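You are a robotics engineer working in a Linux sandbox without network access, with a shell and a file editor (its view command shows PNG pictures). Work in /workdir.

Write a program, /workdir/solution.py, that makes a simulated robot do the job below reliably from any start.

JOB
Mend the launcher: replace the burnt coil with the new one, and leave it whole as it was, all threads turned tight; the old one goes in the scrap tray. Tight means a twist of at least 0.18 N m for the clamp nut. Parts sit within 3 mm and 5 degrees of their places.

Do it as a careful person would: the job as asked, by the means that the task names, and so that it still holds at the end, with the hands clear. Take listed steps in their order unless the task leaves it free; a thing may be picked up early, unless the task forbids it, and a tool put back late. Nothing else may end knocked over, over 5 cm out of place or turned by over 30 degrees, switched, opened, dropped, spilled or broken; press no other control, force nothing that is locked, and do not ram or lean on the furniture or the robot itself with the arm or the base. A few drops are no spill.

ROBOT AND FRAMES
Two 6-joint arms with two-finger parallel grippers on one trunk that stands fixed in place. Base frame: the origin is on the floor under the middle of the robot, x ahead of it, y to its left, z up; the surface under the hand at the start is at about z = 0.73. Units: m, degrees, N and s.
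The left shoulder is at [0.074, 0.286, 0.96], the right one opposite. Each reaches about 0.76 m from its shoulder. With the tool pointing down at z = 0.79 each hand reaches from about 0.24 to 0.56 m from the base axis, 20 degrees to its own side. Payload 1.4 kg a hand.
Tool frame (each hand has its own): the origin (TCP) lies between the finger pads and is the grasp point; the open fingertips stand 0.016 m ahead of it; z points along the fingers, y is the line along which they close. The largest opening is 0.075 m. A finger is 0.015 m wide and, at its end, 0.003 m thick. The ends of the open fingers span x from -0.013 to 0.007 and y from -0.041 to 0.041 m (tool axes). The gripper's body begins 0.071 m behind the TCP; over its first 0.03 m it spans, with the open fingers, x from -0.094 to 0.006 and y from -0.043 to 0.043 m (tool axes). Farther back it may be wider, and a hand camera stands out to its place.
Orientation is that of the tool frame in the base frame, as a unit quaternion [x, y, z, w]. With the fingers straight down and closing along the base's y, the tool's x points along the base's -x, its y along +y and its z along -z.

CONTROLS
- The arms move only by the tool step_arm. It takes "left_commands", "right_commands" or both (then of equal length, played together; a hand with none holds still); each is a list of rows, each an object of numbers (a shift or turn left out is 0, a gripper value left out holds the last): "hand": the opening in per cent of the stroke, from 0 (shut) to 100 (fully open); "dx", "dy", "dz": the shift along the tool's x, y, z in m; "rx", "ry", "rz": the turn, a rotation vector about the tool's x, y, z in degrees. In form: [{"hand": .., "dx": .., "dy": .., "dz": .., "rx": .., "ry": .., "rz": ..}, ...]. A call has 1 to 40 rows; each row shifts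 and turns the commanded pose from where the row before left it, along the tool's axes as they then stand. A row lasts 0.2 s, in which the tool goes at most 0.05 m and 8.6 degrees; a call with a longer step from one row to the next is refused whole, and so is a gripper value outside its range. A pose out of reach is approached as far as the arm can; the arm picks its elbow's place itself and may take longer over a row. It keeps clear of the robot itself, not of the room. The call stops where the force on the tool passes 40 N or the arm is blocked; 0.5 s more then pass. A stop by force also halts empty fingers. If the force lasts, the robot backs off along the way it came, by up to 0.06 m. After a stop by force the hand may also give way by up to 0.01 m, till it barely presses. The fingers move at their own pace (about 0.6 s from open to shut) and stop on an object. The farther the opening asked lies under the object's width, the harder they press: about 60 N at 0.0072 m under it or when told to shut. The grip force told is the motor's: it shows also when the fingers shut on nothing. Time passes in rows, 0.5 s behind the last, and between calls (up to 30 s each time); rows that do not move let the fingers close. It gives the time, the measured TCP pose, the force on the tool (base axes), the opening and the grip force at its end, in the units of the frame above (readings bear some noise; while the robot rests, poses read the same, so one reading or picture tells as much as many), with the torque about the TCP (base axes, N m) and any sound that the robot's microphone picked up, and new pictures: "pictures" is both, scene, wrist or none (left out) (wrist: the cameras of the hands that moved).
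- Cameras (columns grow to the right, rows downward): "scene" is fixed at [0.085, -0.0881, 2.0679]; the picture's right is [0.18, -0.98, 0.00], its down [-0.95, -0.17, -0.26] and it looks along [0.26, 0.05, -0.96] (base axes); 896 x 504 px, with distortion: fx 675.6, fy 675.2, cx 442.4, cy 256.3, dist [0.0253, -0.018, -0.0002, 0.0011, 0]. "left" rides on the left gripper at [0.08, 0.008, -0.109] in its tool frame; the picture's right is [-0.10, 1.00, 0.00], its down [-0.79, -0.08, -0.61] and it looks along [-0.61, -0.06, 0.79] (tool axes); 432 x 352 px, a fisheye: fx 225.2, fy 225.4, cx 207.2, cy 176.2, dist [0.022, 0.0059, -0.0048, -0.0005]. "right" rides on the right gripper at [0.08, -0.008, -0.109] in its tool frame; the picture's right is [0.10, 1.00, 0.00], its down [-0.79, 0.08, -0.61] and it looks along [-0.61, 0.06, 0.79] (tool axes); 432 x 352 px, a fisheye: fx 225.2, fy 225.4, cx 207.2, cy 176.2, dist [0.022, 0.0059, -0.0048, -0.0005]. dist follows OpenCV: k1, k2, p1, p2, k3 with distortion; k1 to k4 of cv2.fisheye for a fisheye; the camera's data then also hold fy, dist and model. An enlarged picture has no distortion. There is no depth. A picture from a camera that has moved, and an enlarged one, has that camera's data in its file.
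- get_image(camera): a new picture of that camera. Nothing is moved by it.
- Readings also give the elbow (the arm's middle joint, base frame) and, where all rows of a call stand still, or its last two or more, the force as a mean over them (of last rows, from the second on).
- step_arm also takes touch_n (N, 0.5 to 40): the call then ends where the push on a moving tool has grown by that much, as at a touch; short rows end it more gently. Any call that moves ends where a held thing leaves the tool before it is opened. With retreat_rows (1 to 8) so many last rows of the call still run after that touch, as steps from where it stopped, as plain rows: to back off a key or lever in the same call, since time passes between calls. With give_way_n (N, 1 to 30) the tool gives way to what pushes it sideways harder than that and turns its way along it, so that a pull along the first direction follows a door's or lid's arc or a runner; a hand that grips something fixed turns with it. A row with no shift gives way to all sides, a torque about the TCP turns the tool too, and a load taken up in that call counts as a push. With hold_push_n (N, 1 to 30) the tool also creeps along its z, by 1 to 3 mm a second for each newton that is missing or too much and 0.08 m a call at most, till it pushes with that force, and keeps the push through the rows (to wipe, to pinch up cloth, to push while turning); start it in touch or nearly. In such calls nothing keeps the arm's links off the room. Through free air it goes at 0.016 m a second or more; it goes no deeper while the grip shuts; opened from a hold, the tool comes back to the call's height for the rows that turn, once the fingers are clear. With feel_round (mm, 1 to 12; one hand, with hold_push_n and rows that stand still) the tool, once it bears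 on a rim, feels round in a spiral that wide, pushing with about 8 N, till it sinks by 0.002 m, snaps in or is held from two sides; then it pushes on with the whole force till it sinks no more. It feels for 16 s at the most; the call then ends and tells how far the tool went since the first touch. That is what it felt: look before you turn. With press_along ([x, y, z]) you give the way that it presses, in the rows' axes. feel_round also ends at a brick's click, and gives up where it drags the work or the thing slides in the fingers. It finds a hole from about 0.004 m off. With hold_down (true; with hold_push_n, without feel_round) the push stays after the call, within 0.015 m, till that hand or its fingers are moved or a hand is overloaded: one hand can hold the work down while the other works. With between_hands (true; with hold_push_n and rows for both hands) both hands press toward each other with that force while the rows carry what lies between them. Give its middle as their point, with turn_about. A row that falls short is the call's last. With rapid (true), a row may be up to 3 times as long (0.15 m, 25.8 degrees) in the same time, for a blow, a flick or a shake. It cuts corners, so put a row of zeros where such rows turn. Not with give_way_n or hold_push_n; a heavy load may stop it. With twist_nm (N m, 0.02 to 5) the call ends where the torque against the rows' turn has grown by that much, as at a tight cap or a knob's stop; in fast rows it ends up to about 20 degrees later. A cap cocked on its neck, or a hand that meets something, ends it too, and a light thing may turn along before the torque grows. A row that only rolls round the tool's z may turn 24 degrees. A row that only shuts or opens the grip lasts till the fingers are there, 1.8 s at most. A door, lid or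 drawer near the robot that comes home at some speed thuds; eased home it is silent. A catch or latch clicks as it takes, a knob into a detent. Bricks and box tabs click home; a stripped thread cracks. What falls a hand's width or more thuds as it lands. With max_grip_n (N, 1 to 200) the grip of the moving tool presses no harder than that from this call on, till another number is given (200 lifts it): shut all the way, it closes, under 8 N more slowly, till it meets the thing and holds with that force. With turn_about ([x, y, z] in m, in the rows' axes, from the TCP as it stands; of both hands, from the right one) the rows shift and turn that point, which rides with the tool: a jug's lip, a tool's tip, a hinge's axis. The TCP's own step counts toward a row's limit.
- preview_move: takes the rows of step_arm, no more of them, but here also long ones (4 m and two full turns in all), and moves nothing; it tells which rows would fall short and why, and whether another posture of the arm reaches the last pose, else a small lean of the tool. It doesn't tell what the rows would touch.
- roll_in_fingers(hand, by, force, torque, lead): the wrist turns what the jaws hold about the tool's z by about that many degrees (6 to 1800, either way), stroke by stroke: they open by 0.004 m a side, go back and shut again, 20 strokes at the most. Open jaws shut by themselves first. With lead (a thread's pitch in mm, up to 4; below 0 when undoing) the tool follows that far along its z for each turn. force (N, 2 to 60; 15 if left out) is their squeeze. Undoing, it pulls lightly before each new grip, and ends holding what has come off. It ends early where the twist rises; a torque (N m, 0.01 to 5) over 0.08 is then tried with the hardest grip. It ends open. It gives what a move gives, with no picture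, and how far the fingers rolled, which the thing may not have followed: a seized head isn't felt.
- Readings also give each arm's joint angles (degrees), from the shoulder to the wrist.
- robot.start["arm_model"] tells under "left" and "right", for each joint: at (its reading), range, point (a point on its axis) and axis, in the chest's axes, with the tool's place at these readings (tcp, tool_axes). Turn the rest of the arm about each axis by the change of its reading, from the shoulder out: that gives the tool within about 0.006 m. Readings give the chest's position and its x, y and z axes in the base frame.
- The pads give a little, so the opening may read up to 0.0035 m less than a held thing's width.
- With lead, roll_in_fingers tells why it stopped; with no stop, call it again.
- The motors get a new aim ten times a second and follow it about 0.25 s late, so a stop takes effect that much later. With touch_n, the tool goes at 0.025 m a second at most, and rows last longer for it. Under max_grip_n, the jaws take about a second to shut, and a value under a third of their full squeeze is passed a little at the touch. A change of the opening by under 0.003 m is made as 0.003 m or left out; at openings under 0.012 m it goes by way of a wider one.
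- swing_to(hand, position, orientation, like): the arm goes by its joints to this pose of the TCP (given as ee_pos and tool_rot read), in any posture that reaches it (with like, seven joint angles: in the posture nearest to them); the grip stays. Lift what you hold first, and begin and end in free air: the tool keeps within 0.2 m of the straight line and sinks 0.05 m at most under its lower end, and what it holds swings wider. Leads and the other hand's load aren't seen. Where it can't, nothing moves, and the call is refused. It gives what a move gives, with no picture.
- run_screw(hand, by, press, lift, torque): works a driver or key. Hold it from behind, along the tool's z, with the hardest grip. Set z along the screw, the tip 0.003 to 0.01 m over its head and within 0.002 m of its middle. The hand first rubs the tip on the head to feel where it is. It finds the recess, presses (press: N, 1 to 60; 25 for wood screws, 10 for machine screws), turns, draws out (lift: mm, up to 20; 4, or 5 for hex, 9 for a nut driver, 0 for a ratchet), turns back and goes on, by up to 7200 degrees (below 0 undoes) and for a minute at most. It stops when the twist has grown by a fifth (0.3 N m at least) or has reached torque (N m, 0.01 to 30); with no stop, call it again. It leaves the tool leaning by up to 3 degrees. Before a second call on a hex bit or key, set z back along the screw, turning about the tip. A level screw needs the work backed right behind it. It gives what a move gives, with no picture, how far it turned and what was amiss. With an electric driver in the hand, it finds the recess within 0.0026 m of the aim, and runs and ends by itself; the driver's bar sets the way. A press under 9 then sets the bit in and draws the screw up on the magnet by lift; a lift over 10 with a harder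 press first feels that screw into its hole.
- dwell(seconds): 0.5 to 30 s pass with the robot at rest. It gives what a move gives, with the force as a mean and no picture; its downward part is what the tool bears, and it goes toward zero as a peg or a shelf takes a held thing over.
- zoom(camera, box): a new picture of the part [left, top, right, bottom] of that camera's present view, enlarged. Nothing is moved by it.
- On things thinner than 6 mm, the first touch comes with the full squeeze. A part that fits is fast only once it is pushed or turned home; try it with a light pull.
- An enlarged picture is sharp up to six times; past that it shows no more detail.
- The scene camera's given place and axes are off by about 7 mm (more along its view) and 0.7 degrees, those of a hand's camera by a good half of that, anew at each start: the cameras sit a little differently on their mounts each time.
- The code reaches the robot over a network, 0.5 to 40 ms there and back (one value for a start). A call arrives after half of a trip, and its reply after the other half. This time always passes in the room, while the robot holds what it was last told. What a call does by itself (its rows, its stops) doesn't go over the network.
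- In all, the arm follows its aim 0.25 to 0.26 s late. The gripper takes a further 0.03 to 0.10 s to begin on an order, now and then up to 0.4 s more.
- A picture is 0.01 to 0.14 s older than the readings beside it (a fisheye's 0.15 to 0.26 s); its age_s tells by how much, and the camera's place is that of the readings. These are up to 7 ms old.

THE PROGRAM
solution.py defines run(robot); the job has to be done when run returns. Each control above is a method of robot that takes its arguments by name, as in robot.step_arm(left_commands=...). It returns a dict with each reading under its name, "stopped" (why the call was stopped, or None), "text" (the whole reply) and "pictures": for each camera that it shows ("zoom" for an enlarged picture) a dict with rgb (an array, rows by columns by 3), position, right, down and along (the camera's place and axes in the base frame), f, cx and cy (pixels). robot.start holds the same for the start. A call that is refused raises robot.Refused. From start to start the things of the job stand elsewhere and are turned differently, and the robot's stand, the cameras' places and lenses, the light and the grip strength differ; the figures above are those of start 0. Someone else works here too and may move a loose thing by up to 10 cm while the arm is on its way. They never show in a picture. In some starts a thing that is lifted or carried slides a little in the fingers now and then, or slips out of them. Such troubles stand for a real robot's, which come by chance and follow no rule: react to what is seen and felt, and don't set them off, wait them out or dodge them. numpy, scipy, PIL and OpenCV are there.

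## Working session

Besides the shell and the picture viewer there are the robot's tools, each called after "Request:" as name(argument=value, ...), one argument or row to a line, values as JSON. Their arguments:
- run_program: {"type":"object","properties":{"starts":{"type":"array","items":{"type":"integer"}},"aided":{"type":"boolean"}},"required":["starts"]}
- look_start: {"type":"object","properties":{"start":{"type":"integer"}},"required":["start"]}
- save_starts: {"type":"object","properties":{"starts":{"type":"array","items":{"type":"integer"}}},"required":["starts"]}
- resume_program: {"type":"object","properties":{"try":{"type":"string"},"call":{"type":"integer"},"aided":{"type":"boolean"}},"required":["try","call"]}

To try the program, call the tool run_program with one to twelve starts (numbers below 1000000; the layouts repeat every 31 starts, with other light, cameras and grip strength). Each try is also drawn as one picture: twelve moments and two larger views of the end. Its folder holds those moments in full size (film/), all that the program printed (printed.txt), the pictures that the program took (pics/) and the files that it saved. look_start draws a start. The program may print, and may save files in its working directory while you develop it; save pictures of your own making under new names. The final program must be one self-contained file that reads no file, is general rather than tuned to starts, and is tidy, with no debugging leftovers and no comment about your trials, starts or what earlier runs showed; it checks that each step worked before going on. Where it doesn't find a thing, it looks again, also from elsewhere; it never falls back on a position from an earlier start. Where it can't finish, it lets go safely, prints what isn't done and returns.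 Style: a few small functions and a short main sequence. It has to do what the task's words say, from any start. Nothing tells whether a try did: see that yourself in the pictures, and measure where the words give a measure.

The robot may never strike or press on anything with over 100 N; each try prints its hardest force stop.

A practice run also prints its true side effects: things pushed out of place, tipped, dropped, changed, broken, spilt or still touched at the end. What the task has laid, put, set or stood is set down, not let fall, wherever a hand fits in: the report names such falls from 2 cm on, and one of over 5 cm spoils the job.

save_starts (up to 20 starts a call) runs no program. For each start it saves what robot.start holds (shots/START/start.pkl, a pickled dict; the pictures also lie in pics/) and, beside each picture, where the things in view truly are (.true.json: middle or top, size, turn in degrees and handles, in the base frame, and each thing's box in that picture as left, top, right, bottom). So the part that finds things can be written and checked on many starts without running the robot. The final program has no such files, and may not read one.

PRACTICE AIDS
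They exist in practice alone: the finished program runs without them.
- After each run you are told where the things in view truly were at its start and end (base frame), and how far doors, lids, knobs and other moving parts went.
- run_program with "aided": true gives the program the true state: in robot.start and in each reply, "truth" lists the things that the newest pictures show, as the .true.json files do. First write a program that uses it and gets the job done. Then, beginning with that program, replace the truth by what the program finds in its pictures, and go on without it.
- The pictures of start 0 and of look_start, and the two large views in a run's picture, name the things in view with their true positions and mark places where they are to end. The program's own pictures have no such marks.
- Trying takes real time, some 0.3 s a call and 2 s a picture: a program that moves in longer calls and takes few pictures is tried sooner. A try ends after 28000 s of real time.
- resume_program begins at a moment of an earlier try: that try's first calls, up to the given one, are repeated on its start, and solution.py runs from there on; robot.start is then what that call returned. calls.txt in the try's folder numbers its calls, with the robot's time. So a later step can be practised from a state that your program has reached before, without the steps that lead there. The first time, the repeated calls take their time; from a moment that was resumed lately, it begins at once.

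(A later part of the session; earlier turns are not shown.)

```bash
cd /workdir; ls; wc -l src/*
```

```text
my
old
pics
runs
shots
solution.py
src
start0
  443 src/a_vision.py
   92 src/b_models.py
  221 src/c_arm.py
  168 src/d_bench.py
  301 src/e_handling.py
   89 src/f_job.py
 1314 total
```

```bash
cd /workdir; cat src/a_vision.py src/b_models.py
```

```text
"""Mend the ball launcher: swap its burnt coil for the new one and clamp it tight again.

Things are found by fitting their shapes to the hand cameras' pictures. The launcher also serves as
the landmark from which each arm learns the error of its own readings.
"""
import contextlib
import copy
import functools
import itertools
from collections import namedtuple

import cv2
import numpy as np
from scipy.linalg import block_diag
from scipy.spatial import ConvexHull
from scipy.spatial.transform import Rotation

MM = 0.001
DEG = np.pi / 180
UP = np.array([0.0, 0.0, 1.0])
TABLE = 0.732


class Setback(Exception):
    """A step did not work out and is worth another try."""


class Stuck(Exception):
    """The job cannot be finished."""


# ---------------------------------------------------------------- poses (4 x 4 matrices)

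def pose(place=(0, 0, 0), axes=None):
    out = np.eye(4)
    out[:3, 3] = place
    if axes is not None:
        out[:3, :3] = axes
    return out


def turn(axis, degrees):
    return pose(axes=Rotation.from_euler(axis, degrees, degrees=True).as_matrix())


def rise(height):
    return pose((0, 0, height))


def inv(frame):
    return pose(-frame[:3, :3].T @ frame[:3, 3], frame[:3, :3].T)


def apply(frame, points):
    return np.asarray(points) @ frame[:3, :3].T + frame[:3, 3]


def unit(vectors):
    return vectors / (np.linalg.norm(vectors, axis=-1, keepdims=True) + 1e-12)


def to_twist(frame):
    return np.r_[frame[:3, 3], Rotation.from_matrix(frame[:3, :3]).as_rotvec()]


def from_twist(twist):
    return pose(twist[:3], Rotation.from_rotvec(twist[3:]).as_matrix())


def difference(to, start):
    """Shift and rotation vector from one pose to another, in base axes."""
    return np.r_[to[:3, 3] - start[:3, 3], Rotation.from_matrix(to[:3, :3] @ start[:3, :3].T).as_rotvec()]


def displaced(start, change):
    return pose(start[:3, 3] + change[:3], Rotation.from_rotvec(change[3:]).as_matrix() @ start[:3, :3])


def apart(a, b):
    """Distance, and angle in degrees, between two poses."""
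    return np.linalg.norm(difference(a, b).reshape(2, 3), axis=1) / (1, DEG)


def heading(frame):
    """Turn about the vertical, in degrees, of a frame whose y is about level."""
    return np.degrees(np.arctan2(-frame[0, 1], frame[1, 1]))


def wrap(degrees):
    return (degrees + 180) % 360 - 180


def on_table(place, degrees=0.0):
    return pose((place[0], place[1], TABLE)) @ turn("z", degrees)


# ---------------------------------------------------------------- shapes

# Typical look of each surface: log brightness against the mat, log red/green, log blue/green.
PAINT = {
    "mat": (0.0, -0.2, 0.22), "wood": (0.3, 0.2, -0.27), "grey": (0.1, -0.04, 0.0),
    "steel": (0.25, -0.02, 0.02), "yellow": (0.05, 0.15, -0.76), "orange": (-0.15, 0.54, -0.46),
    "black": (-0.8, 0.0, 0.02), "hole": (-2.0, 0.0, 0.02), "brass": (0.1, 0.35, -0.7),
    "white": (0.4, 0.0, 0.0), "copper": (-0.4, 0.51, -0.47), "ring": (-0.6, 0.1, -0.25),
    "soot": (-1.0, 0.22, -0.16), "char": (-1.5, 0.08, -0.05), "red": (-0.3, 1.0, -0.06),
    "rust": (-0.9, 0.6, -0.5), "glare": (0.7, 0.0, 0.0),
}
BACKDROPS = np.array([PAINT[name] for name in ("mat", "wood", "grey", "grey")])
FAR = 9.0


class Solid:
    """A convex piece of a thing, given by its corners in mm."""

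    def __init__(self, corners, paint, traced=True):
        self.corners = np.asarray(corners, float) * MM
        self.paint = np.array(PAINT[paint])
        self.traced = traced
        hull = ConvexHull(self.corners)
        _, first = np.unique(hull.equations.round(5), axis=0, return_index=True)
        self.planes = hull.equations[first]
        ends, faces = [], []
        for i, neighbours in enumerate(hull.neighbors):
            for k, j in enumerate(neighbours):
                if i < j and hull.equations[i, :3] @ hull.equations[j, :3] < 0.9999:
                    ends.append(np.delete(hull.simplices[i], k))
                    faces.append(hull.equations[[i, j]])
        self.ends, self.faces = np.array(ends), np.array(faces)
        self.sharp = np.sum(self.faces[:, 0, :3] * self.faces[:, 1, :3], axis=1) < 0.6

    def edges_seen_from(self, eye):
        front = (self.faces[..., :3] @ eye + self.faces[..., 3] > 0).sum(axis=1)
        return self.corners[self.ends[(front == 1) | ((front == 2) & self.sharp)]]


def box(xs, ys, zs):
    return np.array(list(itertools.product(xs, ys, zs)), float)


def drum(radius, zs, sides=24):
    angles = np.arange(sides) * 2 * np.pi / sides
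    return np.array([(radius * np.cos(a), radius * np.sin(a), z) for z in zs for a in angles])


class Place(namedtuple("Place", "support offset depth", defaults=[0.0])):
    """A pose on a support (a thing, an arm, or None for the room); a part is guided for `depth` on its way in."""

    @property
    def pose(self):
        return self.support.pose @ self.offset if self.support else self.offset


class Thing:
    """A rigid thing: its solids and the place where it is believed to be.

    `likes` are the turns that leave it looking the same, `rests` the ways it can lie on a table
    (the proper one first) and `holds` the ways to grip it (the best one first).
    """

    def __init__(self, name, solids, colour=None, likes=(), rests=(np.eye(4),), holds=(), creased=True):
        self.name, self.solids, self.colour, self.creased = name, solids, colour, creased
        self.likes, self.holds, self.round, self.place = likes, holds, len(likes) > 8, None
        self.planes = np.vstack([s.planes for s in solids])
        self.starts = np.cumsum([0] + [len(s.planes) for s in solids[:-1]])
        edges = np.vstack([s.corners[s.ends] for s in solids])
        points = np.vstack([np.linspace(a, b, int(np.linalg.norm(b - a) / (6 * MM)) + 2) for a, b in edges])
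        self.points = points[np.unique((points / (2 * MM)).round(), axis=0, return_index=True)[1]]
        self.middle = (edges.min(axis=(0, 1)) + edges.max(axis=(0, 1))) / 2
        self.radius = np.linalg.norm(self.points - self.middle, axis=1).max()
        self.rests = [rise(max(-apply(rest, edges)[..., 2].min(), 0)) @ rest for rest in rests]

    def at(self, where):
        ghost = copy.copy(self)
        ghost.place = Place(None, where)
        return ghost

    def is_on(self, support):
        return self.place is not None and self.place.support is support

    @property
    def pose(self):
        return self.place.pose

    @property
    def centre(self):
        return apply(self.pose, self.middle)

    def fits(self, where, wanted, distance, degrees):
        """Whether two poses of this thing are the same to within these bounds."""
        if self.round:
            angle = np.degrees(np.arccos(np.clip(where[:3, 2] @ wanted[:3, 2], -1, 1)))
        else:
            angle = min(apart(where @ like, wanted)[1] for like in self.likes)
        return apart(where, wanted)[0] < distance and angle < degrees

    def squared(self, where):
        """The same pose, but a round thing that is tipped over is spun till its y is level."""
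        tipped = self.round and abs(where[2, 2]) < 0.97
        return where @ turn("z", np.degrees(np.arctan2(where[2, 1], where[2, 0]))) if tipped else where

    def lying_at(self, spot):
        """Poses in which the thing may lie there on the table, no two of them alike."""
        poses = []
        for rest in self.rests:
            for degrees in range(0, 360, 15):
                if degrees and self.fits(turn("z", degrees) @ rest, rest, MM, 1):
                    break
                poses.append(on_table(spot, degrees) @ rest)
        return poses

    def gap(self, points):
        """Least distance of these points from the thing; below zero where one is inside it."""
        local = apply(inv(self.pose), points)
        local = local[np.linalg.norm(local - self.middle, axis=1) < self.radius + 30 * MM]
        heights = local @ self.planes[:, :3].T + self.planes[:, 3]
        return np.maximum.reduceat(heights, self.starts, axis=1).min(initial=30 * MM)


# ---------------------------------------------------------------- fitting shapes to pictures

class View:
    """An undistorted picture with the pose of its camera."""

    def __init__(self, rgb, focal, centre, where):
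        self.rgb, self.f, self.centre, self.pose = rgb.astype(np.float32), focal, np.array(centre), where
        self.size = np.array(rgb.shape[1::-1])
        red, green, blue = cv2.split(np.log(cv2.GaussianBlur(self.rgb, (0, 0), 0.8) + 10))
        self.look = cv2.merge([0.35 * red + 0.5 * green + 0.15 * blue, red - green, blue - green])

    def shrunk(self, times):
        rgb = cv2.resize(self.rgb, None, fx=1 / times, fy=1 / times, interpolation=cv2.INTER_AREA)
        return View(rgb, self.f / times, (self.centre + 0.5) / times - 0.5, self.pose)

    def project(self, points):
        local = apply(inv(self.pose), points)
        return self.centre + self.f * local[..., :2] / np.maximum(local[..., 2:], 5 * MM)

    def rays(self, pixels):
        flat = (np.asarray(pixels, float) - self.centre) / self.f
        return np.concatenate([flat, np.ones_like(flat[..., :1])], axis=-1) @ self.pose[:3, :3].T

    def shows(self, pixels, margin=3):
        return np.all((pixels >= margin) & (pixels < self.size - margin), axis=-1)


def sample(image, pixels):
    grid = pixels.reshape(len(pixels), -1, 2).astype(np.float32)
    values = cv2.remap(image, grid, None, cv2.INTER_LINEAR, borderMode=cv2.BORDER_REPLICATE)
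    return values.reshape(pixels.shape[:-1] + (-1,))


def cast(view, things, pixels):
    """Depth, paint and surface normal of what the model shows at these pixels."""
    rays = view.rays(pixels)
    depth, paint, normal = np.full(len(rays), FAR), np.zeros((len(rays), 3)), np.zeros((len(rays), 3))
    for thing in things:
        normals = thing.planes[:, :3] @ thing.pose[:3, :3].T
        gaps = normals @ (view.pose[:3, 3] - thing.pose[:3, 3]) + thing.planes[:, 3]
        slopes = normals @ rays.T + 1e-12
        reach = -gaps[:, None] / slopes
        enter, leave = np.where(slopes < 0, reach, 0), np.where(slopes > 0, reach, FAR)
        for solid, first in zip(thing.solids, thing.starts):
            rows = slice(first, first + len(solid.planes))
            near = enter[rows].max(axis=0)
            hit = (near > 0) & (near < leave[rows].min(axis=0)) & (near < depth)
            depth[hit], paint[hit] = near[hit], solid.paint
            normal[hit] = normals[rows][enter[rows][:, hit].argmax(axis=0)]
    return depth, paint, normal


def edge_points(view, thing):
    """Evenly spread points on the thing's edges that face the camera, and their normals in the picture."""
    eye, spacing = view.pose[:3, 3], view.size[0] / 108
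    edges = apply(thing.pose, np.vstack([s.edges_seen_from(apply(inv(thing.pose), eye))
                                         for s in thing.solids if s.traced]))
    ends = np.clip(view.project(edges), -view.size, 2 * view.size)
    run = np.r_[0, np.cumsum(np.linalg.norm(ends[:, 1] - ends[:, 0], axis=1))]
    along = np.interp(np.arange(spacing / 2, run[-1], spacing), run, np.arange(len(run)))
    start, stop = edges[along.astype(int)].transpose(1, 0, 2)
    points = start + (stop - start) * (along % 1)[:, None]
    across = unit(view.project(points + unit(stop - start) * 0.1 * MM) - view.project(points))[:, ::-1] * (1, -1)
    inside = view.shows(view.project(points)) & ((points - eye) @ view.pose[:3, 2] > 20 * MM)
    return points[inside], across[inside]


def outline(view, thing, others):
    """The edge points that should show, their normals, and the change of look across for each backdrop."""
    points, across = edge_points(view, thing)
    probes = view.project(points) + np.array([-3.0, -0.3, 0.3, 3.0])[:, None, None] * across
    depth, paint, normal = (a.reshape((4, len(points)) + a.shape[1:])
                            for a in cast(view, [thing] + others, probes.reshape(-1, 2)))
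    sides = np.where(depth[1:3, :, None, None] < FAR, paint[1:3, :, None], BACKDROPS)
    sides[normal[1:3] @ UP > 0.9, -1] = PAINT["glare"]
    change = unit((sides[1] - sides[0]) * (0.5, 1, 1)) * [[1], [0.85], [0.85], [0.75]]
    visible = depth[1:3].min(axis=0) > apply(inv(view.pose), points)[:, 2] * (1 - 4 / view.f) - 1.5 * MM
    plain = np.all((paint[0] == paint[1]) & (paint[2] == paint[3]), axis=1)
    before, bend, after = np.sum(normal[:-1] * normal[1:], axis=2)
    crease = (bend < 0.7) & (np.minimum(before, after) > 0.9) & thing.creased
    keep = visible & plain & (change[:, 0].any(axis=1) | crease)
    return points[keep], across[keep], change[keep]


def edge_score(view, pixels, across, change):
    """How well the picture shows the expected edges (rows) at the given pixels (columns), 0 to 1."""
    step = sample(view.look, pixels + 1.5 * across[:, None]) - sample(view.look, pixels - 1.5 * across[:, None])
    step = step * (0.5, 1, 1)
    size = np.linalg.norm(step, axis=-1) + 1e-6
    match = np.maximum((change @ step.transpose(0, 2, 1)).max(axis=1), 0)
    score = np.maximum(match ** 2 / size, 0.5 * size * ~change[:, :1].any(axis=2))
    return score / (score + 0.15)


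def find_edges(view, pixels, across, change, reach):
    """Offset in pixels from each model point to its edge in the picture, and a weight."""
    offsets = np.arange(-reach - 0.5, reach + 0.6, 0.5)
    line = pixels[:, None] + offsets[:, None] * across[:, None]
    score = strength = edge_score(view, line, across, change)
    if reach <= 3:
        side = across[:, None, ::-1] * (1, -1)
        step = sum(sample(view.rgb, line + k * side + 0.75 * across[:, None])
                   - sample(view.rgb, line + k * side - 0.75 * across[:, None]) for k in (-1, 0, 1))
        strength = np.linalg.norm(step, axis=-1)
    before, here, after = strength[:, :-2], strength[:, 1:-1], strength[:, 2:]
    merit = (here >= before) * (here > after) * score[:, 1:-1]
    best = (merit * np.sqrt(here) * np.exp(-0.5 * (offsets[1:-1] / reach) ** 2)).argmax(axis=1)
    at = np.arange(len(best)), best
    shift = 0.25 * (after[at] - before[at]) / np.maximum(2 * here[at] - before[at] - after[at], 1e-6)
    return offsets[1:-1][best] + np.clip(shift, -0.25, 0.25), np.clip((merit[at] - 0.12) / 0.3, 0, 1)


def edge_slopes(view, points, across, frame):
    """How far the edge points move along their normals, in pixels, per unit of twist in the frame."""
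    local, pixels = apply(inv(frame), points), view.project(points)
    return np.stack([np.sum((view.project(apply(frame @ from_twist(d), local)) - pixels) * across, axis=1) / 1e-5
                     for d in np.eye(6) * 1e-5], axis=-1)


def slide(view, thing, others, reach):
    """Shift the thing across the line of sight, by up to `reach`, to where it scores best: (score, pose)."""
    points, across, change = outline(view, thing, others)
    if len(points) < 20:
        return 0.0, thing.pose
    scale = apply(inv(view.pose), points)[:, 2].mean() / view.f
    most = int(np.clip(reach / scale / 1.5, 1, 16))
    steps = 1.5 * np.arange(-most, most + 1)
    shifts = np.stack(np.meshgrid(steps, steps), axis=-1).reshape(-1, 2)
    some = slice(None, None, len(points) // 100 + 1)
    score = edge_score(view, view.project(points)[some, None] + shifts, across[some], change[some]).mean(axis=0)
    score *= 1 - 0.05 * np.sum(shifts ** 2, axis=1) / steps[-1] ** 2
    return score.max(), pose(view.pose[:3, :2] @ shifts[score.argmax()] * scale) @ thing.pose


Fit = namedtuple("Fit", "pose share info")


def fit(view, thing, others, carried, spread, stages):
    """Move the thing, and those it carries, till its edges meet the picture's.

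    `spread` is the expected error in mm and degrees, `stages` the search widths in pixels. Gives the
    pose, the share of the edges that were found, and the information matrix in the thing's frame.
    """
    prior = np.diag(1 / np.repeat(np.multiply(spread, (MM, DEG)), 3) ** 2)
    if thing.round:
        prior[5, 5] = 1e12
    where, info, share = thing.pose, prior, 0.0
    for reaches in stages:
        riders = [t.at(where @ t.place.offset) for t in carried]
        points, across, change = outline(view, thing.at(where), others + riders)
        if len(points) < 20:
            return Fit(where, 0.0, prior)
        local = apply(inv(where), points)
        for reach in reaches:
            points, twist, step = apply(where, local), to_twist(inv(thing.pose) @ where), np.zeros(6)
            slope = edge_slopes(view, points, across, where)
            miss, weight = find_edges(view, view.project(points), across, change, reach)
            for scale in (reach, reach / 2, reach / 4, reach / 4):
                trust = weight / (1 + ((miss - slope @ step) / scale) ** 2) ** 2 / max(reach / 2, 1) ** 2
                info = prior + slope.T @ (slope * trust[:, None])
                step = np.linalg.solve(info, slope.T @ (trust * miss) - prior @ twist)
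            where = where @ from_twist(step)
            share = np.sum((weight > 0.1) & (np.abs(miss - slope @ step) < 1.0)) / (len(points) + 10)
    return Fit(where, share, info)


def recognise(view, thing, guesses, others, reach, carried=(), spread=(10, 5)):
    """The best fit that starts from one of the guessed poses, which may be off by up to `reach`."""
    coarse = view.shrunk(3)
    starts = sorted((slide(coarse, thing.at(guess), others, reach) for guess in guesses), key=lambda s: -s[0])
    best = Fit(guesses[0], 0.0, None)
    for _, where in starts[:3] + [(0, guesses[0])]:
        for picture, stages in ((coarse, [[6, 5, 4], [4, 3, 2]]), (view, [[6, 5, 4], [3, 2.5, 2], [2, 2]])):
            found = fit(picture, thing.at(where), others, carried, spread, stages)
            where = found.pose
        best = max(best, found, key=lambda f: f.share)
        if best.share > 0.75:
            break
    return best


# ---------------------------------------------------------------- the table seen from above

CELL = 3 * MM
GRID = np.stack(np.meshgrid(np.arange(0.15, 0.78, CELL), np.arange(-0.6, 0.55, CELL), indexing="ij"), axis=-1)
COLOURS = {
    "mat": lambda light, red, blue: blue - red > 0.2,
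    "yellow": lambda light, red, blue: (blue < -0.35) & (red < -0.42 * blue),
    "red": lambda light, red, blue: (red > 0.4) & (abs(blue) < 0.28 * red),
    "orange": lambda light, red, blue: (red > 0.38) & (abs(blue + 0.85 * red) < 0.4 * red),
    "dark": lambda light, red, blue: (light < -0.25) & (blue - red < 0.15) & (red < 0.35),
}


def coloured(look, colour):
    return COLOURS[colour](*np.moveaxis(look, -1, 0))


def from_above(view, height, screens):
    """The look of each cell of the table at that height, and which cells show past the screening things."""
    points = np.dstack([GRID, np.full(GRID.shape[:2], TABLE + height)])
    pixels = view.project(points)
    probes = np.stack(np.meshgrid(*(np.arange(0, n + 4, 4) for n in view.size)), axis=-1)
    screened = (cast(view, screens, probes.reshape(-1, 2))[0] < FAR).reshape(probes.shape[:2])
    screened = sample(cv2.dilate(screened.astype(np.float32), np.ones((3, 3))), pixels / 4)[..., 0] > 0.5
    seen = view.shows(pixels) & ~screened & (apply(inv(view.pose), points)[..., 2] > 20 * MM)
    mat = coloured(view.look, "mat")
    return sample(view.look, pixels) - (np.median(view.look[mat | ~mat.any(), 0]), 0, 0), seen


def likely_spots(view, thing, screens):
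    """Patches of the thing's colour and size on the table, those on or by the mat first."""
    look, seen = from_above(view, min(apply(thing.rests[0], thing.middle)[2], 25 * MM), screens)
    patches = np.dstack([coloured(look, thing.colour) & seen, coloured(look, "mat") & seen]).astype(np.float32)
    inner, outer = (cv2.GaussianBlur(patches, (0, 0), k * thing.radius / CELL) for k in (0.4, 1.2))
    merit = (inner[..., 0] - outer[..., 0]) * (0.15 + outer[..., 1])
    spots = []
    while merit.max() > 0.01 and len(spots) < 4:
        spot = GRID.reshape(-1, 2)[merit.argmax()]
        for _ in range(4):
            near = np.linalg.norm(GRID - spot, axis=-1) < 1.2 * thing.radius
            spot, merit[near] = np.average(GRID[near], axis=0, weights=patches[near, 0] + 1e-6), 0
        if all(np.linalg.norm(spot - other) > thing.radius / 2 for other in spots):
            spots.append(spot)
    return spots


# ---------------------------------------------------------------- the things (sizes in mm)

Hold = namedtuple("Hold", "tool width")  # the tool's pose in the part's frame, and the width gripped
HALF_TURN = [np.eye(4), turn("z", 180)]
LEANS = (25, 15, 33, 5, 40, -5)
STUD = 46 * MM
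PITCH = 1 * MM
THREAD = 6 * MM
NUT_HOME = 71.9 * MM
TIGHT = 0.38


def grip_at(frame, lean):
    """Tool pose whose pads close along the frame's y on its origin, the wrist leaning back to -x."""
    return frame @ turn("y", 180 - lean) @ rise(-9 * MM)


def holds_at(frame, width, leans=LEANS):
    return [Hold(grip_at(frame, lean), width * MM) for lean in leans]


def make_launcher():
    """Its origin is on the table under the coil's seat; the rails run along y, the posts stand on x."""
    solids = [Solid(box((-62.05, 62.05), (-110, 110), (6.2, 6.3)), "steel"),
              Solid(box((-62, 62), (-109.9, 109.9), (0, 6.2)), "black", traced=False)]
    rail = (15.1, 6.3), (15.1, 33.3), (7.9, 33.3), (4.5, 26.6), (4.5, 6.3)
    post = drum(7.05, (6.3, 56.3), sides=6)[:, [1, 0, 2]]
    stud = np.vstack([drum(3.05, (56.3, 70.5), sides=12), drum(2.1, [72], sides=12)])
    for s in (-1, 1):
        ys = (26 * s, 108.1 * s)
        solids += [Solid([(t * x, y, z) for y in ys for x, z in rail], "yellow") for t in (-1, 1)]
        solids += [Solid(box((-4.5, 4.5), ys, (6.3, 26.6)), "yellow"),
                   Solid(box((-26.4, 26.4), (23.6 * s, 26 * s), (6.3, 19.7)), "yellow"),
                   Solid(box((24.1 * s, 26.4 * s), (-26, 26), (6.3, 19.7)), "yellow")]
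        solids += [Solid(corners + (s * STUD / MM, 0, 0), "steel") for corners in (post, stud)]
    return Thing("launcher", solids, "yellow", HALF_TURN)


def make_bridge():
    solids = [Solid(box((-7.45, 7.45), (-22.9, 22.9), (-12.2, 13.3)), "orange")]
    for s in (-1, 1):
        solids += [Solid(box((7.45 * s, 57.7 * s), (-10.9, 10.9), (-13.15, -7)), "orange"),
                   Solid(drum(4, (-13.17, -6.98), sides=16) + (s * STUD / MM, 0, 0), "rust")]
    return Thing("clamp bridge", solids, "orange", HALF_TURN, [np.eye(4)], holds_at(rise(3 * MM), 46))


def make_nut():
    knob = np.vstack([drum(13.6, [-3.6]), drum(14, (-2.3, 7.9)), drum(13.17, [9])])
    solids = [Solid(knob, "black"), Solid(drum(8.5, (-9, -3.6)), "brass"),
              Solid(drum(3.35, (-9.02, 9.02), sides=16), "hole")]
    return Thing("clamp nut", solids, "dark", [turn("z", a) for a in range(0, 360, 15)],
                 [turn("y", a) for a in (0, 90, 180)], holds_at(rise(2.8 * MM), 27))


def make_coil(name, flange, wire, colour):
    """Its bore runs along y."""
    solids = [Solid(box((-22.6, 22.6), (17.9 * s, 21.95 * s), (-22.6, 22.6)), flange) for s in (-1, 1)]
    solids += [Solid(drum(radius, (-half, half))[:, [0, 2, 1]], paint)
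               for radius, half, paint in ((20.05, 17.9, wire), (12.15, 22, "ring"))]
    return Thing(name, solids, colour, [turn("y", a) @ half for a in range(0, 360, 90) for half in HALF_TURN],
                 [np.eye(4), turn("x", 90)], holds_at(rise(14 * MM), 44))


def make_tray():
    def ring(x, y, cut):
        quarter = np.array([(x, y - cut), (x - 0.3 * cut, y - 0.3 * cut), (x - cut, y)])
        half = np.vstack([quarter, quarter[::-1] * (-1, 1)])
        return np.vstack([half, -half])

    outer, inner = ring(60, 50, 7), ring(57, 47, 4)
    walls = [Solid([(*rim[k], z) for rim in (outer, inner) for k in (i - 1, i) for z in (1, 28)], "red")
             for i in range(len(outer))]
    floor = Solid([(*corner, z) for corner in inner for z in (0, 4)], "red", traced=False)
    return Thing("scrap tray", walls + [floor], "red", HALF_TURN, creased=False)


@functools.lru_cache(maxsize=None)
def make_hand(opening):
    """The gripper in the tool frame; a finger's sections are (z, least x, most x, inner y, outer y)."""
    sections = [(16, -5.9, 6.5, 0, 2.9), (-10.9, -29.2, 6.7, 0.75, 7.5), (-36, -51.3, 6.6, 2.45, 18),
                (-50, -85, 8, 0, 27), (-75, -90, 8, 0, 27)]
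    fingers = [Solid([(x, s * (opening / 2 + y), z) for z, *span in pair for x in span[:2] for y in span[2:]],
                     "black", traced=i < 2) for s in (-1, 1) for i, pair in enumerate(zip(sections, sections[1:]))]
    return Thing("hand", fingers + [Solid(box((-94, 8), (-60, 60), (-130, -58)), "black", traced=False),
                                    Solid(box((60, 110), (-26, 26), (-140, -92)), "black", traced=False)])


def make_platform():
    """The robot's own table, on which its arms stand, in the base frame."""
    return Thing("platform", [Solid(box((-100, 165), (-450, 450), (800, 890)), "black")]).at(np.eye(4))
```

```bash
cd /workdir; cat src/c_arm.py src/d_bench.py
```

```text
# ---------------------------------------------------------------- the arms

JOINTS = [0, 1, 3, 4, 5, 6]
STROKE = 75 * MM
TOUCH = 3.5  # N beyond the joints' friction that tell of a contact
JOINT_OFFSET = np.array([1, 2, 2, 2, 1, 1])  # how far each joint's reading may be off, in degrees
JOINT_SAG = np.array([0.2, 0.6, 0.6, 0.6, 0.5, 0.4])
JOINT_PLAY = np.array([0.1, 0.05, 0.05, 0.1, 0.1, 0.15])
SAG_SPAN = np.radians([120, 60, 80, 80, 80, 150])
State = namedtuple("State", "joints travel sightings jacobian fixed creep")


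class Arm:
    """One arm. Poses are true ones: what its camera has seen teaches it the error of its readings."""

    def __init__(self, robot, side):
        self.robot, self.side = robot, side
        model = robot.start["arm_model"][side]
        chest = pose(robot.start["chest position"], np.transpose(robot.start["chest axes"]))
        self.home = np.radians(model["at"])[JOINTS]
        self.limits = np.radians(model["range"])[JOINTS]
        self.pivots = apply(chest, model["point"])[JOINTS]
        self.axes = unit(np.array(model["axis"])[JOINTS] @ chest[:3, :3].T)
        self.flange = chest @ pose(model["tcp"], np.transpose(model["tool_axes"]))
        self.joints, self.travel = self.home, 0.0
        self.lessons, self.weights, self.sightings = [], [], 0
        self.take_in(robot.start)
        self.aim, self.at_rest, self.calibrated = self.read, True, False
        self.lens = robot.start["pictures"][side]
        axes = Rotation.from_matrix(np.transpose([self.lens[key] for key in ("right", "down", "along")]))
        self.mount = inv(self.read) @ pose(self.lens["position"], axes.as_matrix())

    def take_in(self, reply):
        place, rotation, self.force, self.moment, self.opening, angles = (
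            np.array(reply[f"{self.side}_{key}"])
            for key in ("ee_pos", "tool_rot", "contact_force", "moment", "gripper_width", "joint angles"))
        joints = np.radians(angles)[JOINTS]
        self.joints, self.travel = joints, self.travel + np.abs(joints - self.joints).sum()
        self.read = pose(place, Rotation.from_quat(rotation).as_matrix())
        self.pose = displaced(self.read, self.error(joints))

    # Kinematics

    def forward(self, joints):
        """Tool pose and Jacobian at these joint angles."""
        chain, lines = np.eye(4), []
        swings = Rotation.from_rotvec(self.axes * (joints - self.home)[:, None]).as_matrix()
        for pivot, axis, swing in zip(self.pivots, self.axes, swings):
            lines.append((apply(chain, pivot), chain[:3, :3] @ axis))
            chain = chain @ pose(pivot - swing @ pivot, swing)
        tool = chain @ self.flange
        pivots, axes = np.transpose(lines, (1, 0, 2))
        return tool, np.hstack([np.cross(axes, tool[:3, 3] - pivots), axes]).T

    def solve(self, tool):
        """Joint angles for a true tool pose, and whether they reach it."""
        goal, joints = displaced(tool, difference(self.read, self.pose)), np.radians([0, 40, 90, 30, 90, 0])
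        for _ in range(15):
            now, jacobian = self.forward(joints)
            miss = difference(goal, now)
            if np.abs(miss).max() < 0.5 * MM:
                return joints, True
            step = np.linalg.solve(jacobian.T @ jacobian + 1e-4 * np.eye(6), jacobian.T @ miss)
            joints = np.clip(joints + step / max(1, np.abs(step).max() / 0.6), *self.limits.T)
        return joints, False

    def reaches(self, tool, margin=1.0):
        """Whether the arm gets there with its elbow bent and its joints clear of their stops."""
        joints, reached = self.solve(tool)
        bent = joints[2] > (20 + 16 * margin) * DEG
        return reached and bent and np.abs(self.limits.T - joints).min() > (1 + 5 * margin) * DEG

    def within_reach(self, tool):
        """The pose, with the fingers tipped away from the shoulder as far as it takes to get there."""
        axis = unit(np.cross(tool[:3, 3] - self.pivots[0], UP))
        tipped = (displaced(tool, np.r_[0, 0, 0, axis * degrees * DEG]) for degrees in range(0, 40, 3))
        return next((p for p in tipped if self.reaches(p, 0.2)), tool)

    def bearing(self, place):
        x, y = place[:2] - self.pivots[0, :2]
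        return np.degrees(np.arctan2(y, x))

    # The error of the readings, as a Gaussian process over postures

    def state(self, joints):
        """How errors of the joints, the base and the camera's mount show at the tool in this posture."""
        tool, jacobian = self.forward(joints)
        yaw = np.r_[np.cross(UP, tool[:3, 3] - GRID.mean(axis=(0, 1)) @ np.eye(2, 3)), UP]
        level = np.column_stack([np.eye(6)[0] * MM, np.eye(6)[1] * MM, yaw * 0.15 * DEG])
        fixed = np.column_stack([12 * level, np.eye(6)[2] * 8 * MM,
                                 np.kron(np.diag([1.5 * MM, 0.5 * DEG]), tool[:3, :3])])
        return State(joints, self.travel + np.abs(joints - self.joints).sum(), self.sightings,
                     jacobian * DEG, fixed, 0.25 * level)

    @staticmethod
    def covariance(a, b):
        """Covariance of the errors in two states: fixed offsets, sag, play and the landmark's creep."""
        alike = np.exp(-0.5 * np.sum(((a.joints - b.joints) / SAG_SPAN) ** 2))
        recent = np.exp(-abs(a.travel - b.travel) / (40 * DEG))
        variance = JOINT_OFFSET ** 2 + JOINT_SAG ** 2 * alike + JOINT_PLAY ** 2 * recent
        return ((a.jacobian * variance) @ b.jacobian.T + a.fixed @ b.fixed.T
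                + min(a.sightings, b.sightings) * a.creep @ b.creep.T)

    def learn(self, tool, noise):
        """Take in the true tool pose that the camera has just measured, with its covariance."""
        self.sightings += 1
        noise = noise + np.diag(np.repeat([0.1 * MM, 0.07 * DEG], 3) ** 2)
        self.lessons.append((self.state(self.joints), difference(tool, self.read), noise))
        if len(self.lessons) > 50:
            postures = np.array([lesson[0].joints for lesson in self.lessons])
            gaps = np.abs(postures[:, None] - postures).sum(axis=2) + 99 * np.tri(len(postures))
            del self.lessons[gaps.min(axis=1).argmin()]
        states, errors, noises = zip(*self.lessons)
        joint = np.block([[self.covariance(a, b) for b in states] for a in states]) + block_diag(*noises)
        self.weights = np.linalg.solve(joint, np.concatenate(errors)).reshape(-1, 6)
        self.pose = displaced(self.read, self.error(self.joints))

    def error(self, joints):
        state = self.state(joints)
        return sum((self.covariance(state, lesson[0]) @ w for lesson, w in zip(self.lessons, self.weights)),
                   np.zeros(6))

    def reading_for(self, tool):
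        """What the arm will read when the tool is truly there."""
        return displaced(tool, -self.error(self.solve(tool)[0]))

    # Motion

    def play(self, aims, opening=None, **options):
        """Set the fingers, then run through commanded poses, a row each."""
        aims = aims if opening is None else [self.aim] + aims
        self.at_rest = False
        for first in range(0, len(aims), 40):
            rows = []
            for aim in aims[first:first + 40]:
                step = to_twist(inv(self.aim) @ aim) / np.repeat([1, DEG], 3)
                rows.append(dict(zip(("dx", "dy", "dz", "rx", "ry", "rz"), step.round(8).tolist())))
                self.aim = aim
            if opening is not None:
                rows[0]["hand"] = float(np.clip(100 * opening / STROKE, 0, 100))
            reply = self.robot.step_arm(**{f"{self.side}_commands": rows}, **options)
            self.take_in(reply)
            trouble = reply["stopped"] or ("out of reach" in reply["text"] and "out of reach")
            if trouble:
                self.aim = self.read
                raise Setback(f"the {self.side} arm: {trouble.split(';')[0]}")

    def move(self, *tools, pace=30 * MM, swing=8.0, **options):
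        """Go in straight lines through true poses, at most `pace` and `swing` degrees a row."""
        aims = [self.aim]
        for tool in tools:
            start, end = aims[-1], self.reading_for(tool)
            rows = int(max(apart(end, start) / (pace, swing))) + 1
            aims += [displaced(start, difference(end, start) * (i + 1) / rows) for i in range(rows)]
        self.play(aims[1:], **options)

    def settle(self, tool, within=0.7 * MM):
        """Nudge the command till the soft, sticky joints have really brought the tool there."""
        goal = self.reading_for(tool)
        for _ in range(10):
            miss = difference(goal, self.read)
            if np.linalg.norm(miss[:3] * (1, 1, 0.6)) < within and np.linalg.norm(miss[3:]) < 0.7 * DEG:
                return
            self.play([displaced(self.aim, 0.75 * miss / max(1, *apart(goal, self.read) / (15 * MM, 6)))])

    def descend(self, tool, stride, steer=True):
        """Go down to a true pose in even strides, which keeps the joints' lag steady, steering onto its plumb line.

        Tells whether the tool came to bear on something first.
        """
        goal, limit = self.reading_for(tool), max(self.force[2], 1) + TOUCH
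        for count in range(int((self.read - goal)[2, 3] / stride) + 6):
            miss = difference(goal, self.read)
            if miss[2] > -0.7 * MM or self.force[2] > limit:
                break
            step = miss * steer * (0.5 if count else 0.8)
            step[2] = np.clip(miss[2], -stride, -MM)
            self.play([displaced(self.aim, step / max(1, *apart(goal, self.read) * (0.2, 1) / (8 * MM, 8)))])
        return self.force[2] > limit

    def tug(self, distance):
        """Pull up lightly. Tells whether what is gripped came along; if not, the pull is taken off again."""
        aim, start = self.aim, self.read
        for count in range(1, 15):
            self.play([rise(1.5 * MM * count) @ aim])
            if (self.read - start)[2, 3] > distance:
                return True
            if self.force[2] < -1 - TOUCH:
                break
        self.play([aim])
        return False

    def grip(self, newtons):
        self.play([], opening=0, max_grip_n=newtons)

    # Pictures

    def hand(self, opening=None):
        return make_hand(round(float(self.opening if opening is None else opening) / MM)).at(self.pose)

    def zoom(self, corners):
        if not self.at_rest:
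            self.take_in(self.robot.dwell(seconds=0.5))
            self.at_rest = True
        picture = self.robot.zoom(camera=self.side, box=[int(c) for c in corners])["pictures"]["zoom"]
        return View(picture["rgb"], picture["f"], (picture["cx"], picture["cy"]), self.pose @ self.mount)

    def overview(self):
        return self.zoom(np.tile(self.lens["rgb"].shape[1::-1], 2) * (0.08, 0.03, 0.9, 0.6))

    def view(self, place, radius):
        """An enlarged picture of a ball of that radius, or None if the camera does not face it."""
        x, y, z = apply(inv(self.pose @ self.mount), place)
        lens, off_axis, size = self.lens, np.hypot(x, y) + 1e-9, np.array(self.lens["rgb"].shape[1::-1])
        middle = np.array([x, y]) * lens["f"] * np.arctan2(off_axis, z) / off_axis + (lens["cx"], lens["cy"])
        if np.any(np.abs(middle - size / 2) > size / 2 - 10) or off_axis > 1.6 * z:
            return None
        half = np.clip(lens["f"] * np.arctan(radius / np.hypot(off_axis, z)), 30, 150)
        return self.zoom(np.r_[np.maximum(middle - half, 0), np.minimum(middle + half, size)])


# ---------------------------------------------------------------- the work place: moving about and looking

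SURE, VERY_SURE = 0.55, 0.7  # share of a thing's edges that must be found before a fit is believed
PARKING = {"right": (0.26, -0.42), "left": (0.26, 0.42)}
LOOKOUTS = [("right", 0.37, -0.06), ("left", 0.37, 0.17), ("right", 0.40, -0.30), ("right", 0.46, -0.14),
            ("left", 0.47, 0.20), ("right", 0.28, -0.12), ("left", 0.28, 0.12)]


def aloft(x, y):
    return grip_at(on_table((x, y)) @ rise(0.25 - 0.4 * max(x - 0.4, 0)), 10)


class Bench:
    """The two arms and what they know of the things before them."""

    def __init__(self, robot):
        self.arms = {side: Arm(robot, side) for side in ("right", "left")}
        self.arm = self.arms["left"]
        self.launcher, self.tray, self.bridge = make_launcher(), make_tray(), make_bridge()
        self.burnt = make_coil("burnt coil", "soot", "char", "dark")
        self.new = make_coil("new coil", "white", "copper", "orange")
        self.nuts = [make_nut(), make_nut()]
        self.things = [self.launcher, self.tray, self.bridge, self.burnt, self.new, *self.nuts, make_platform()]
        self.coil_seat = Place(self.launcher, rise(33.5 * MM), 10 * MM)
        self.bridge_seat = Place(self.launcher, rise(69.9 * MM), 15.3 * MM)
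        self.studs = [Place(self.launcher, pose((x, 0, NUT_HOME + THREAD)), 3.2 * MM) for x in (-STUD, STUD)]
        self.bare_mat = np.zeros(GRID.shape[:2], bool)

    @property
    def load(self):
        return next((t for t in self.things if t.is_on(self.arm)), None)

    def known(self, *but):
        return [t for t in self.things if t.place and t not in but]

    # Moving about

    def use(self, arm):
        """Work with this arm from now on; the other one goes out of the way."""
        if arm is not self.arm:
            self.park()
            self.arm = arm

    def park(self):
        self.travel(aloft(*PARKING[self.arm.side]))

    def clearance(self, points, *but, table=TABLE):
        return min([points[:, 2].min() - table] + [t.gap(points) for t in self.known(*but)])

    def travel(self, tool):
        """Go up, across and down to a pose, high enough to clear what is in the way."""
        arm, load, start = self.arm, self.load, self.arm.pose
        body = np.vstack([arm.hand().points] + ([apply(load.place.offset, load.points)] if load else []))
        swing = wrap(heading(tool) - arm.bearing(tool[:3, 3])) - wrap(heading(start) - arm.bearing(tool[:3, 3]))
        spin = np.eye(6)[5] * swing * DEG
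        change = difference(displaced(tool, -spin), start)
        distance = np.linalg.norm(change[:2])
        line = [displaced(displaced(start, s * change), s * spin)
                for s in np.linspace(0, 1, int(max(distance / (25 * MM), abs(swing) / 7)) + 2)]
        lowest = TABLE + 0.11 if distance > 60 * MM and not load else min(start[2, 3], tool[2, 3])
        for height in lowest + np.arange(0, 0.16, 8 * MM):
            path = [rise(max(height - p[2, 3], 0)) @ p for p in line]
            if all(self.clearance(apply(p, body), load) > min(4 * MM + distance / 3, 14 * MM) for p in path):
                break
        arm.move(*map(arm.within_reach, path), tool)

    # Looking

    def calibrate(self):
        """Find where the camera really sits on the hand, from the outline of the open fingers."""
        arm = self.arm
        arm.play([], opening=STROKE)
        found = recognise(arm.view(arm.pose[:3, 3], 52 * MM), arm.hand(), [arm.pose], [], 12 * MM, spread=(5, 0.4))
        if found.share > SURE:
            arm.mount, arm.calibrated = inv(found.pose) @ arm.pose @ arm.mount, True

    def take_bearings(self, found):
        """Let the arm learn its true pose from the launcher as seen, unless it is the launcher that has moved."""
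        arm, launcher = self.arm, self.launcher
        facing = launcher.pose[:3, 0] if launcher.place else (1, 0, 0)
        seen = found.pose @ turn("z", 0 if found.pose[:3, 0] @ facing > 0 else 180)
        level = on_table(seen[:3, 3], heading(seen))
        if not launcher.place:
            level[:2, 3] += (arm.pose - level @ inv(seen) @ arm.pose)[:2, 3]
        if not launcher.place or (arm.lessons and any(apart(level, launcher.pose) > (12 * MM, 3.5))):
            launcher.place = Place(None, level)
        to_tool = np.eye(6)
        to_tool[:3, 3:] = np.cross(np.eye(3), arm.pose[:3, 3] - seen[:3, 3]).T
        to_tool = to_tool @ np.kron(np.eye(2), found.pose[:3, :3])
        arm.learn(launcher.pose @ inv(seen) @ arm.pose, 4 * to_tool @ np.linalg.inv(found.info) @ to_tool.T)

    def measure(self, thing, guesses=None, reach=15 * MM):
        """The thing's pose as the working hand sees it near one of the guesses, or None if it is not there."""
        arm, guesses = self.arm, guesses or [thing.pose]
        view = arm.view(apply(guesses[0], thing.middle), 0.9 * thing.radius + reach)
        if view is None:
            return None
        riders = [t for t in self.things if t.is_on(thing)]
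        found = recognise(view, thing, guesses, self.known(thing, *riders) + [arm.hand()], reach, riders)
        if found.share < (VERY_SURE if thing is self.launcher else SURE):
            return None
        if thing is self.launcher:
            self.take_bearings(found)
            return thing.pose
        return thing.squared(found.pose)

    def notice(self, thing, guesses=None, reach=15 * MM):
        """Measure a thing and note where it is. One that is still at its place on another thing stays on it."""
        seen = self.measure(thing, guesses, reach)
        if seen is not None and not (thing.place and thing.place.support and thing.fits(seen, thing.pose, 4 * MM, 6)):
            thing.place = Place(None, seen)
        return seen is not None

    def survey(self):
        """Take a wide picture, and note where it shows bare mat."""
        view = self.arm.overview()
        look, seen = from_above(view, 0, [self.arm.hand()] + self.known())
        self.bare_mat = np.where(seen, coloured(cv2.medianBlur(look.astype(np.float32), 3), "mat"), self.bare_mat)
        return view

    def spot(self, thing):
        """Look for a thing from where the hand is: first where it was, then all around."""
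        if thing.place and self.notice(thing, reach=(20 if self.arm.lessons else 50) * MM):
            return True
        screens = [t for t in self.known(thing) if not t.is_on(thing)] + [self.arm.hand()]
        return any(self.notice(thing, thing.lying_at(place), 10 * MM + thing.radius / 4)
                   for place in likely_spots(self.survey(), thing, screens))

    def find(self, thing):
        """Look for a thing from here, then from one lookout after another."""
        if self.arm.lessons and self.spot(thing):
            return
        for side, x, y in LOOKOUTS:
            if not self.load or side == self.arm.side:
                if self.look_out(side, x, y) and (thing is self.launcher or self.spot(thing)):
                    return
        raise Stuck(f"the {thing.name} is nowhere to be seen")

    def look_out(self, side, x, y):
        """Bring a hand over the table and let it take its bearings. Tells whether it has them."""
        self.use(self.arms[side])
        self.travel(aloft(x, y))
        if not self.arm.calibrated:
            self.calibrate()
        if self.arm.calibrated:
            self.spot(self.launcher)
        return bool(self.arm.lessons)

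    def engage(self, arm):
        """Change to an arm, and see that it has its bearings."""
        self.use(arm)
        if not (arm.lessons or any(self.look_out(*lookout) for lookout in LOOKOUTS if lookout[0] == arm.side)):
            raise Stuck(f"the {arm.side} hand does not see the launcher")

    def room(self, part):
        """For each cell of the table, how far the bare mat reaches around it."""
        bare = self.bare_mat.astype(np.uint8)
        for thing in self.known(part):
            cells = (apply(thing.pose, thing.points)[:, :2] - GRID[0, 0]) / CELL
            cv2.fillConvexPoly(bare, cv2.convexHull(cells[:, ::-1].round().astype(np.int32)), 0)
        return cv2.distanceTransform(bare, cv2.DIST_L2, 5) * CELL

    def free_spot(self, part, wish):
        """The spot with room for the part and the fingers that lies nearest to the wish."""
        lack = np.maximum(part.radius + 25 * MM - self.room(part), 0)
        return GRID.reshape(-1, 2)[(np.linalg.norm(GRID - wish[:2], axis=-1) + 20 * lack).argmin()]
```

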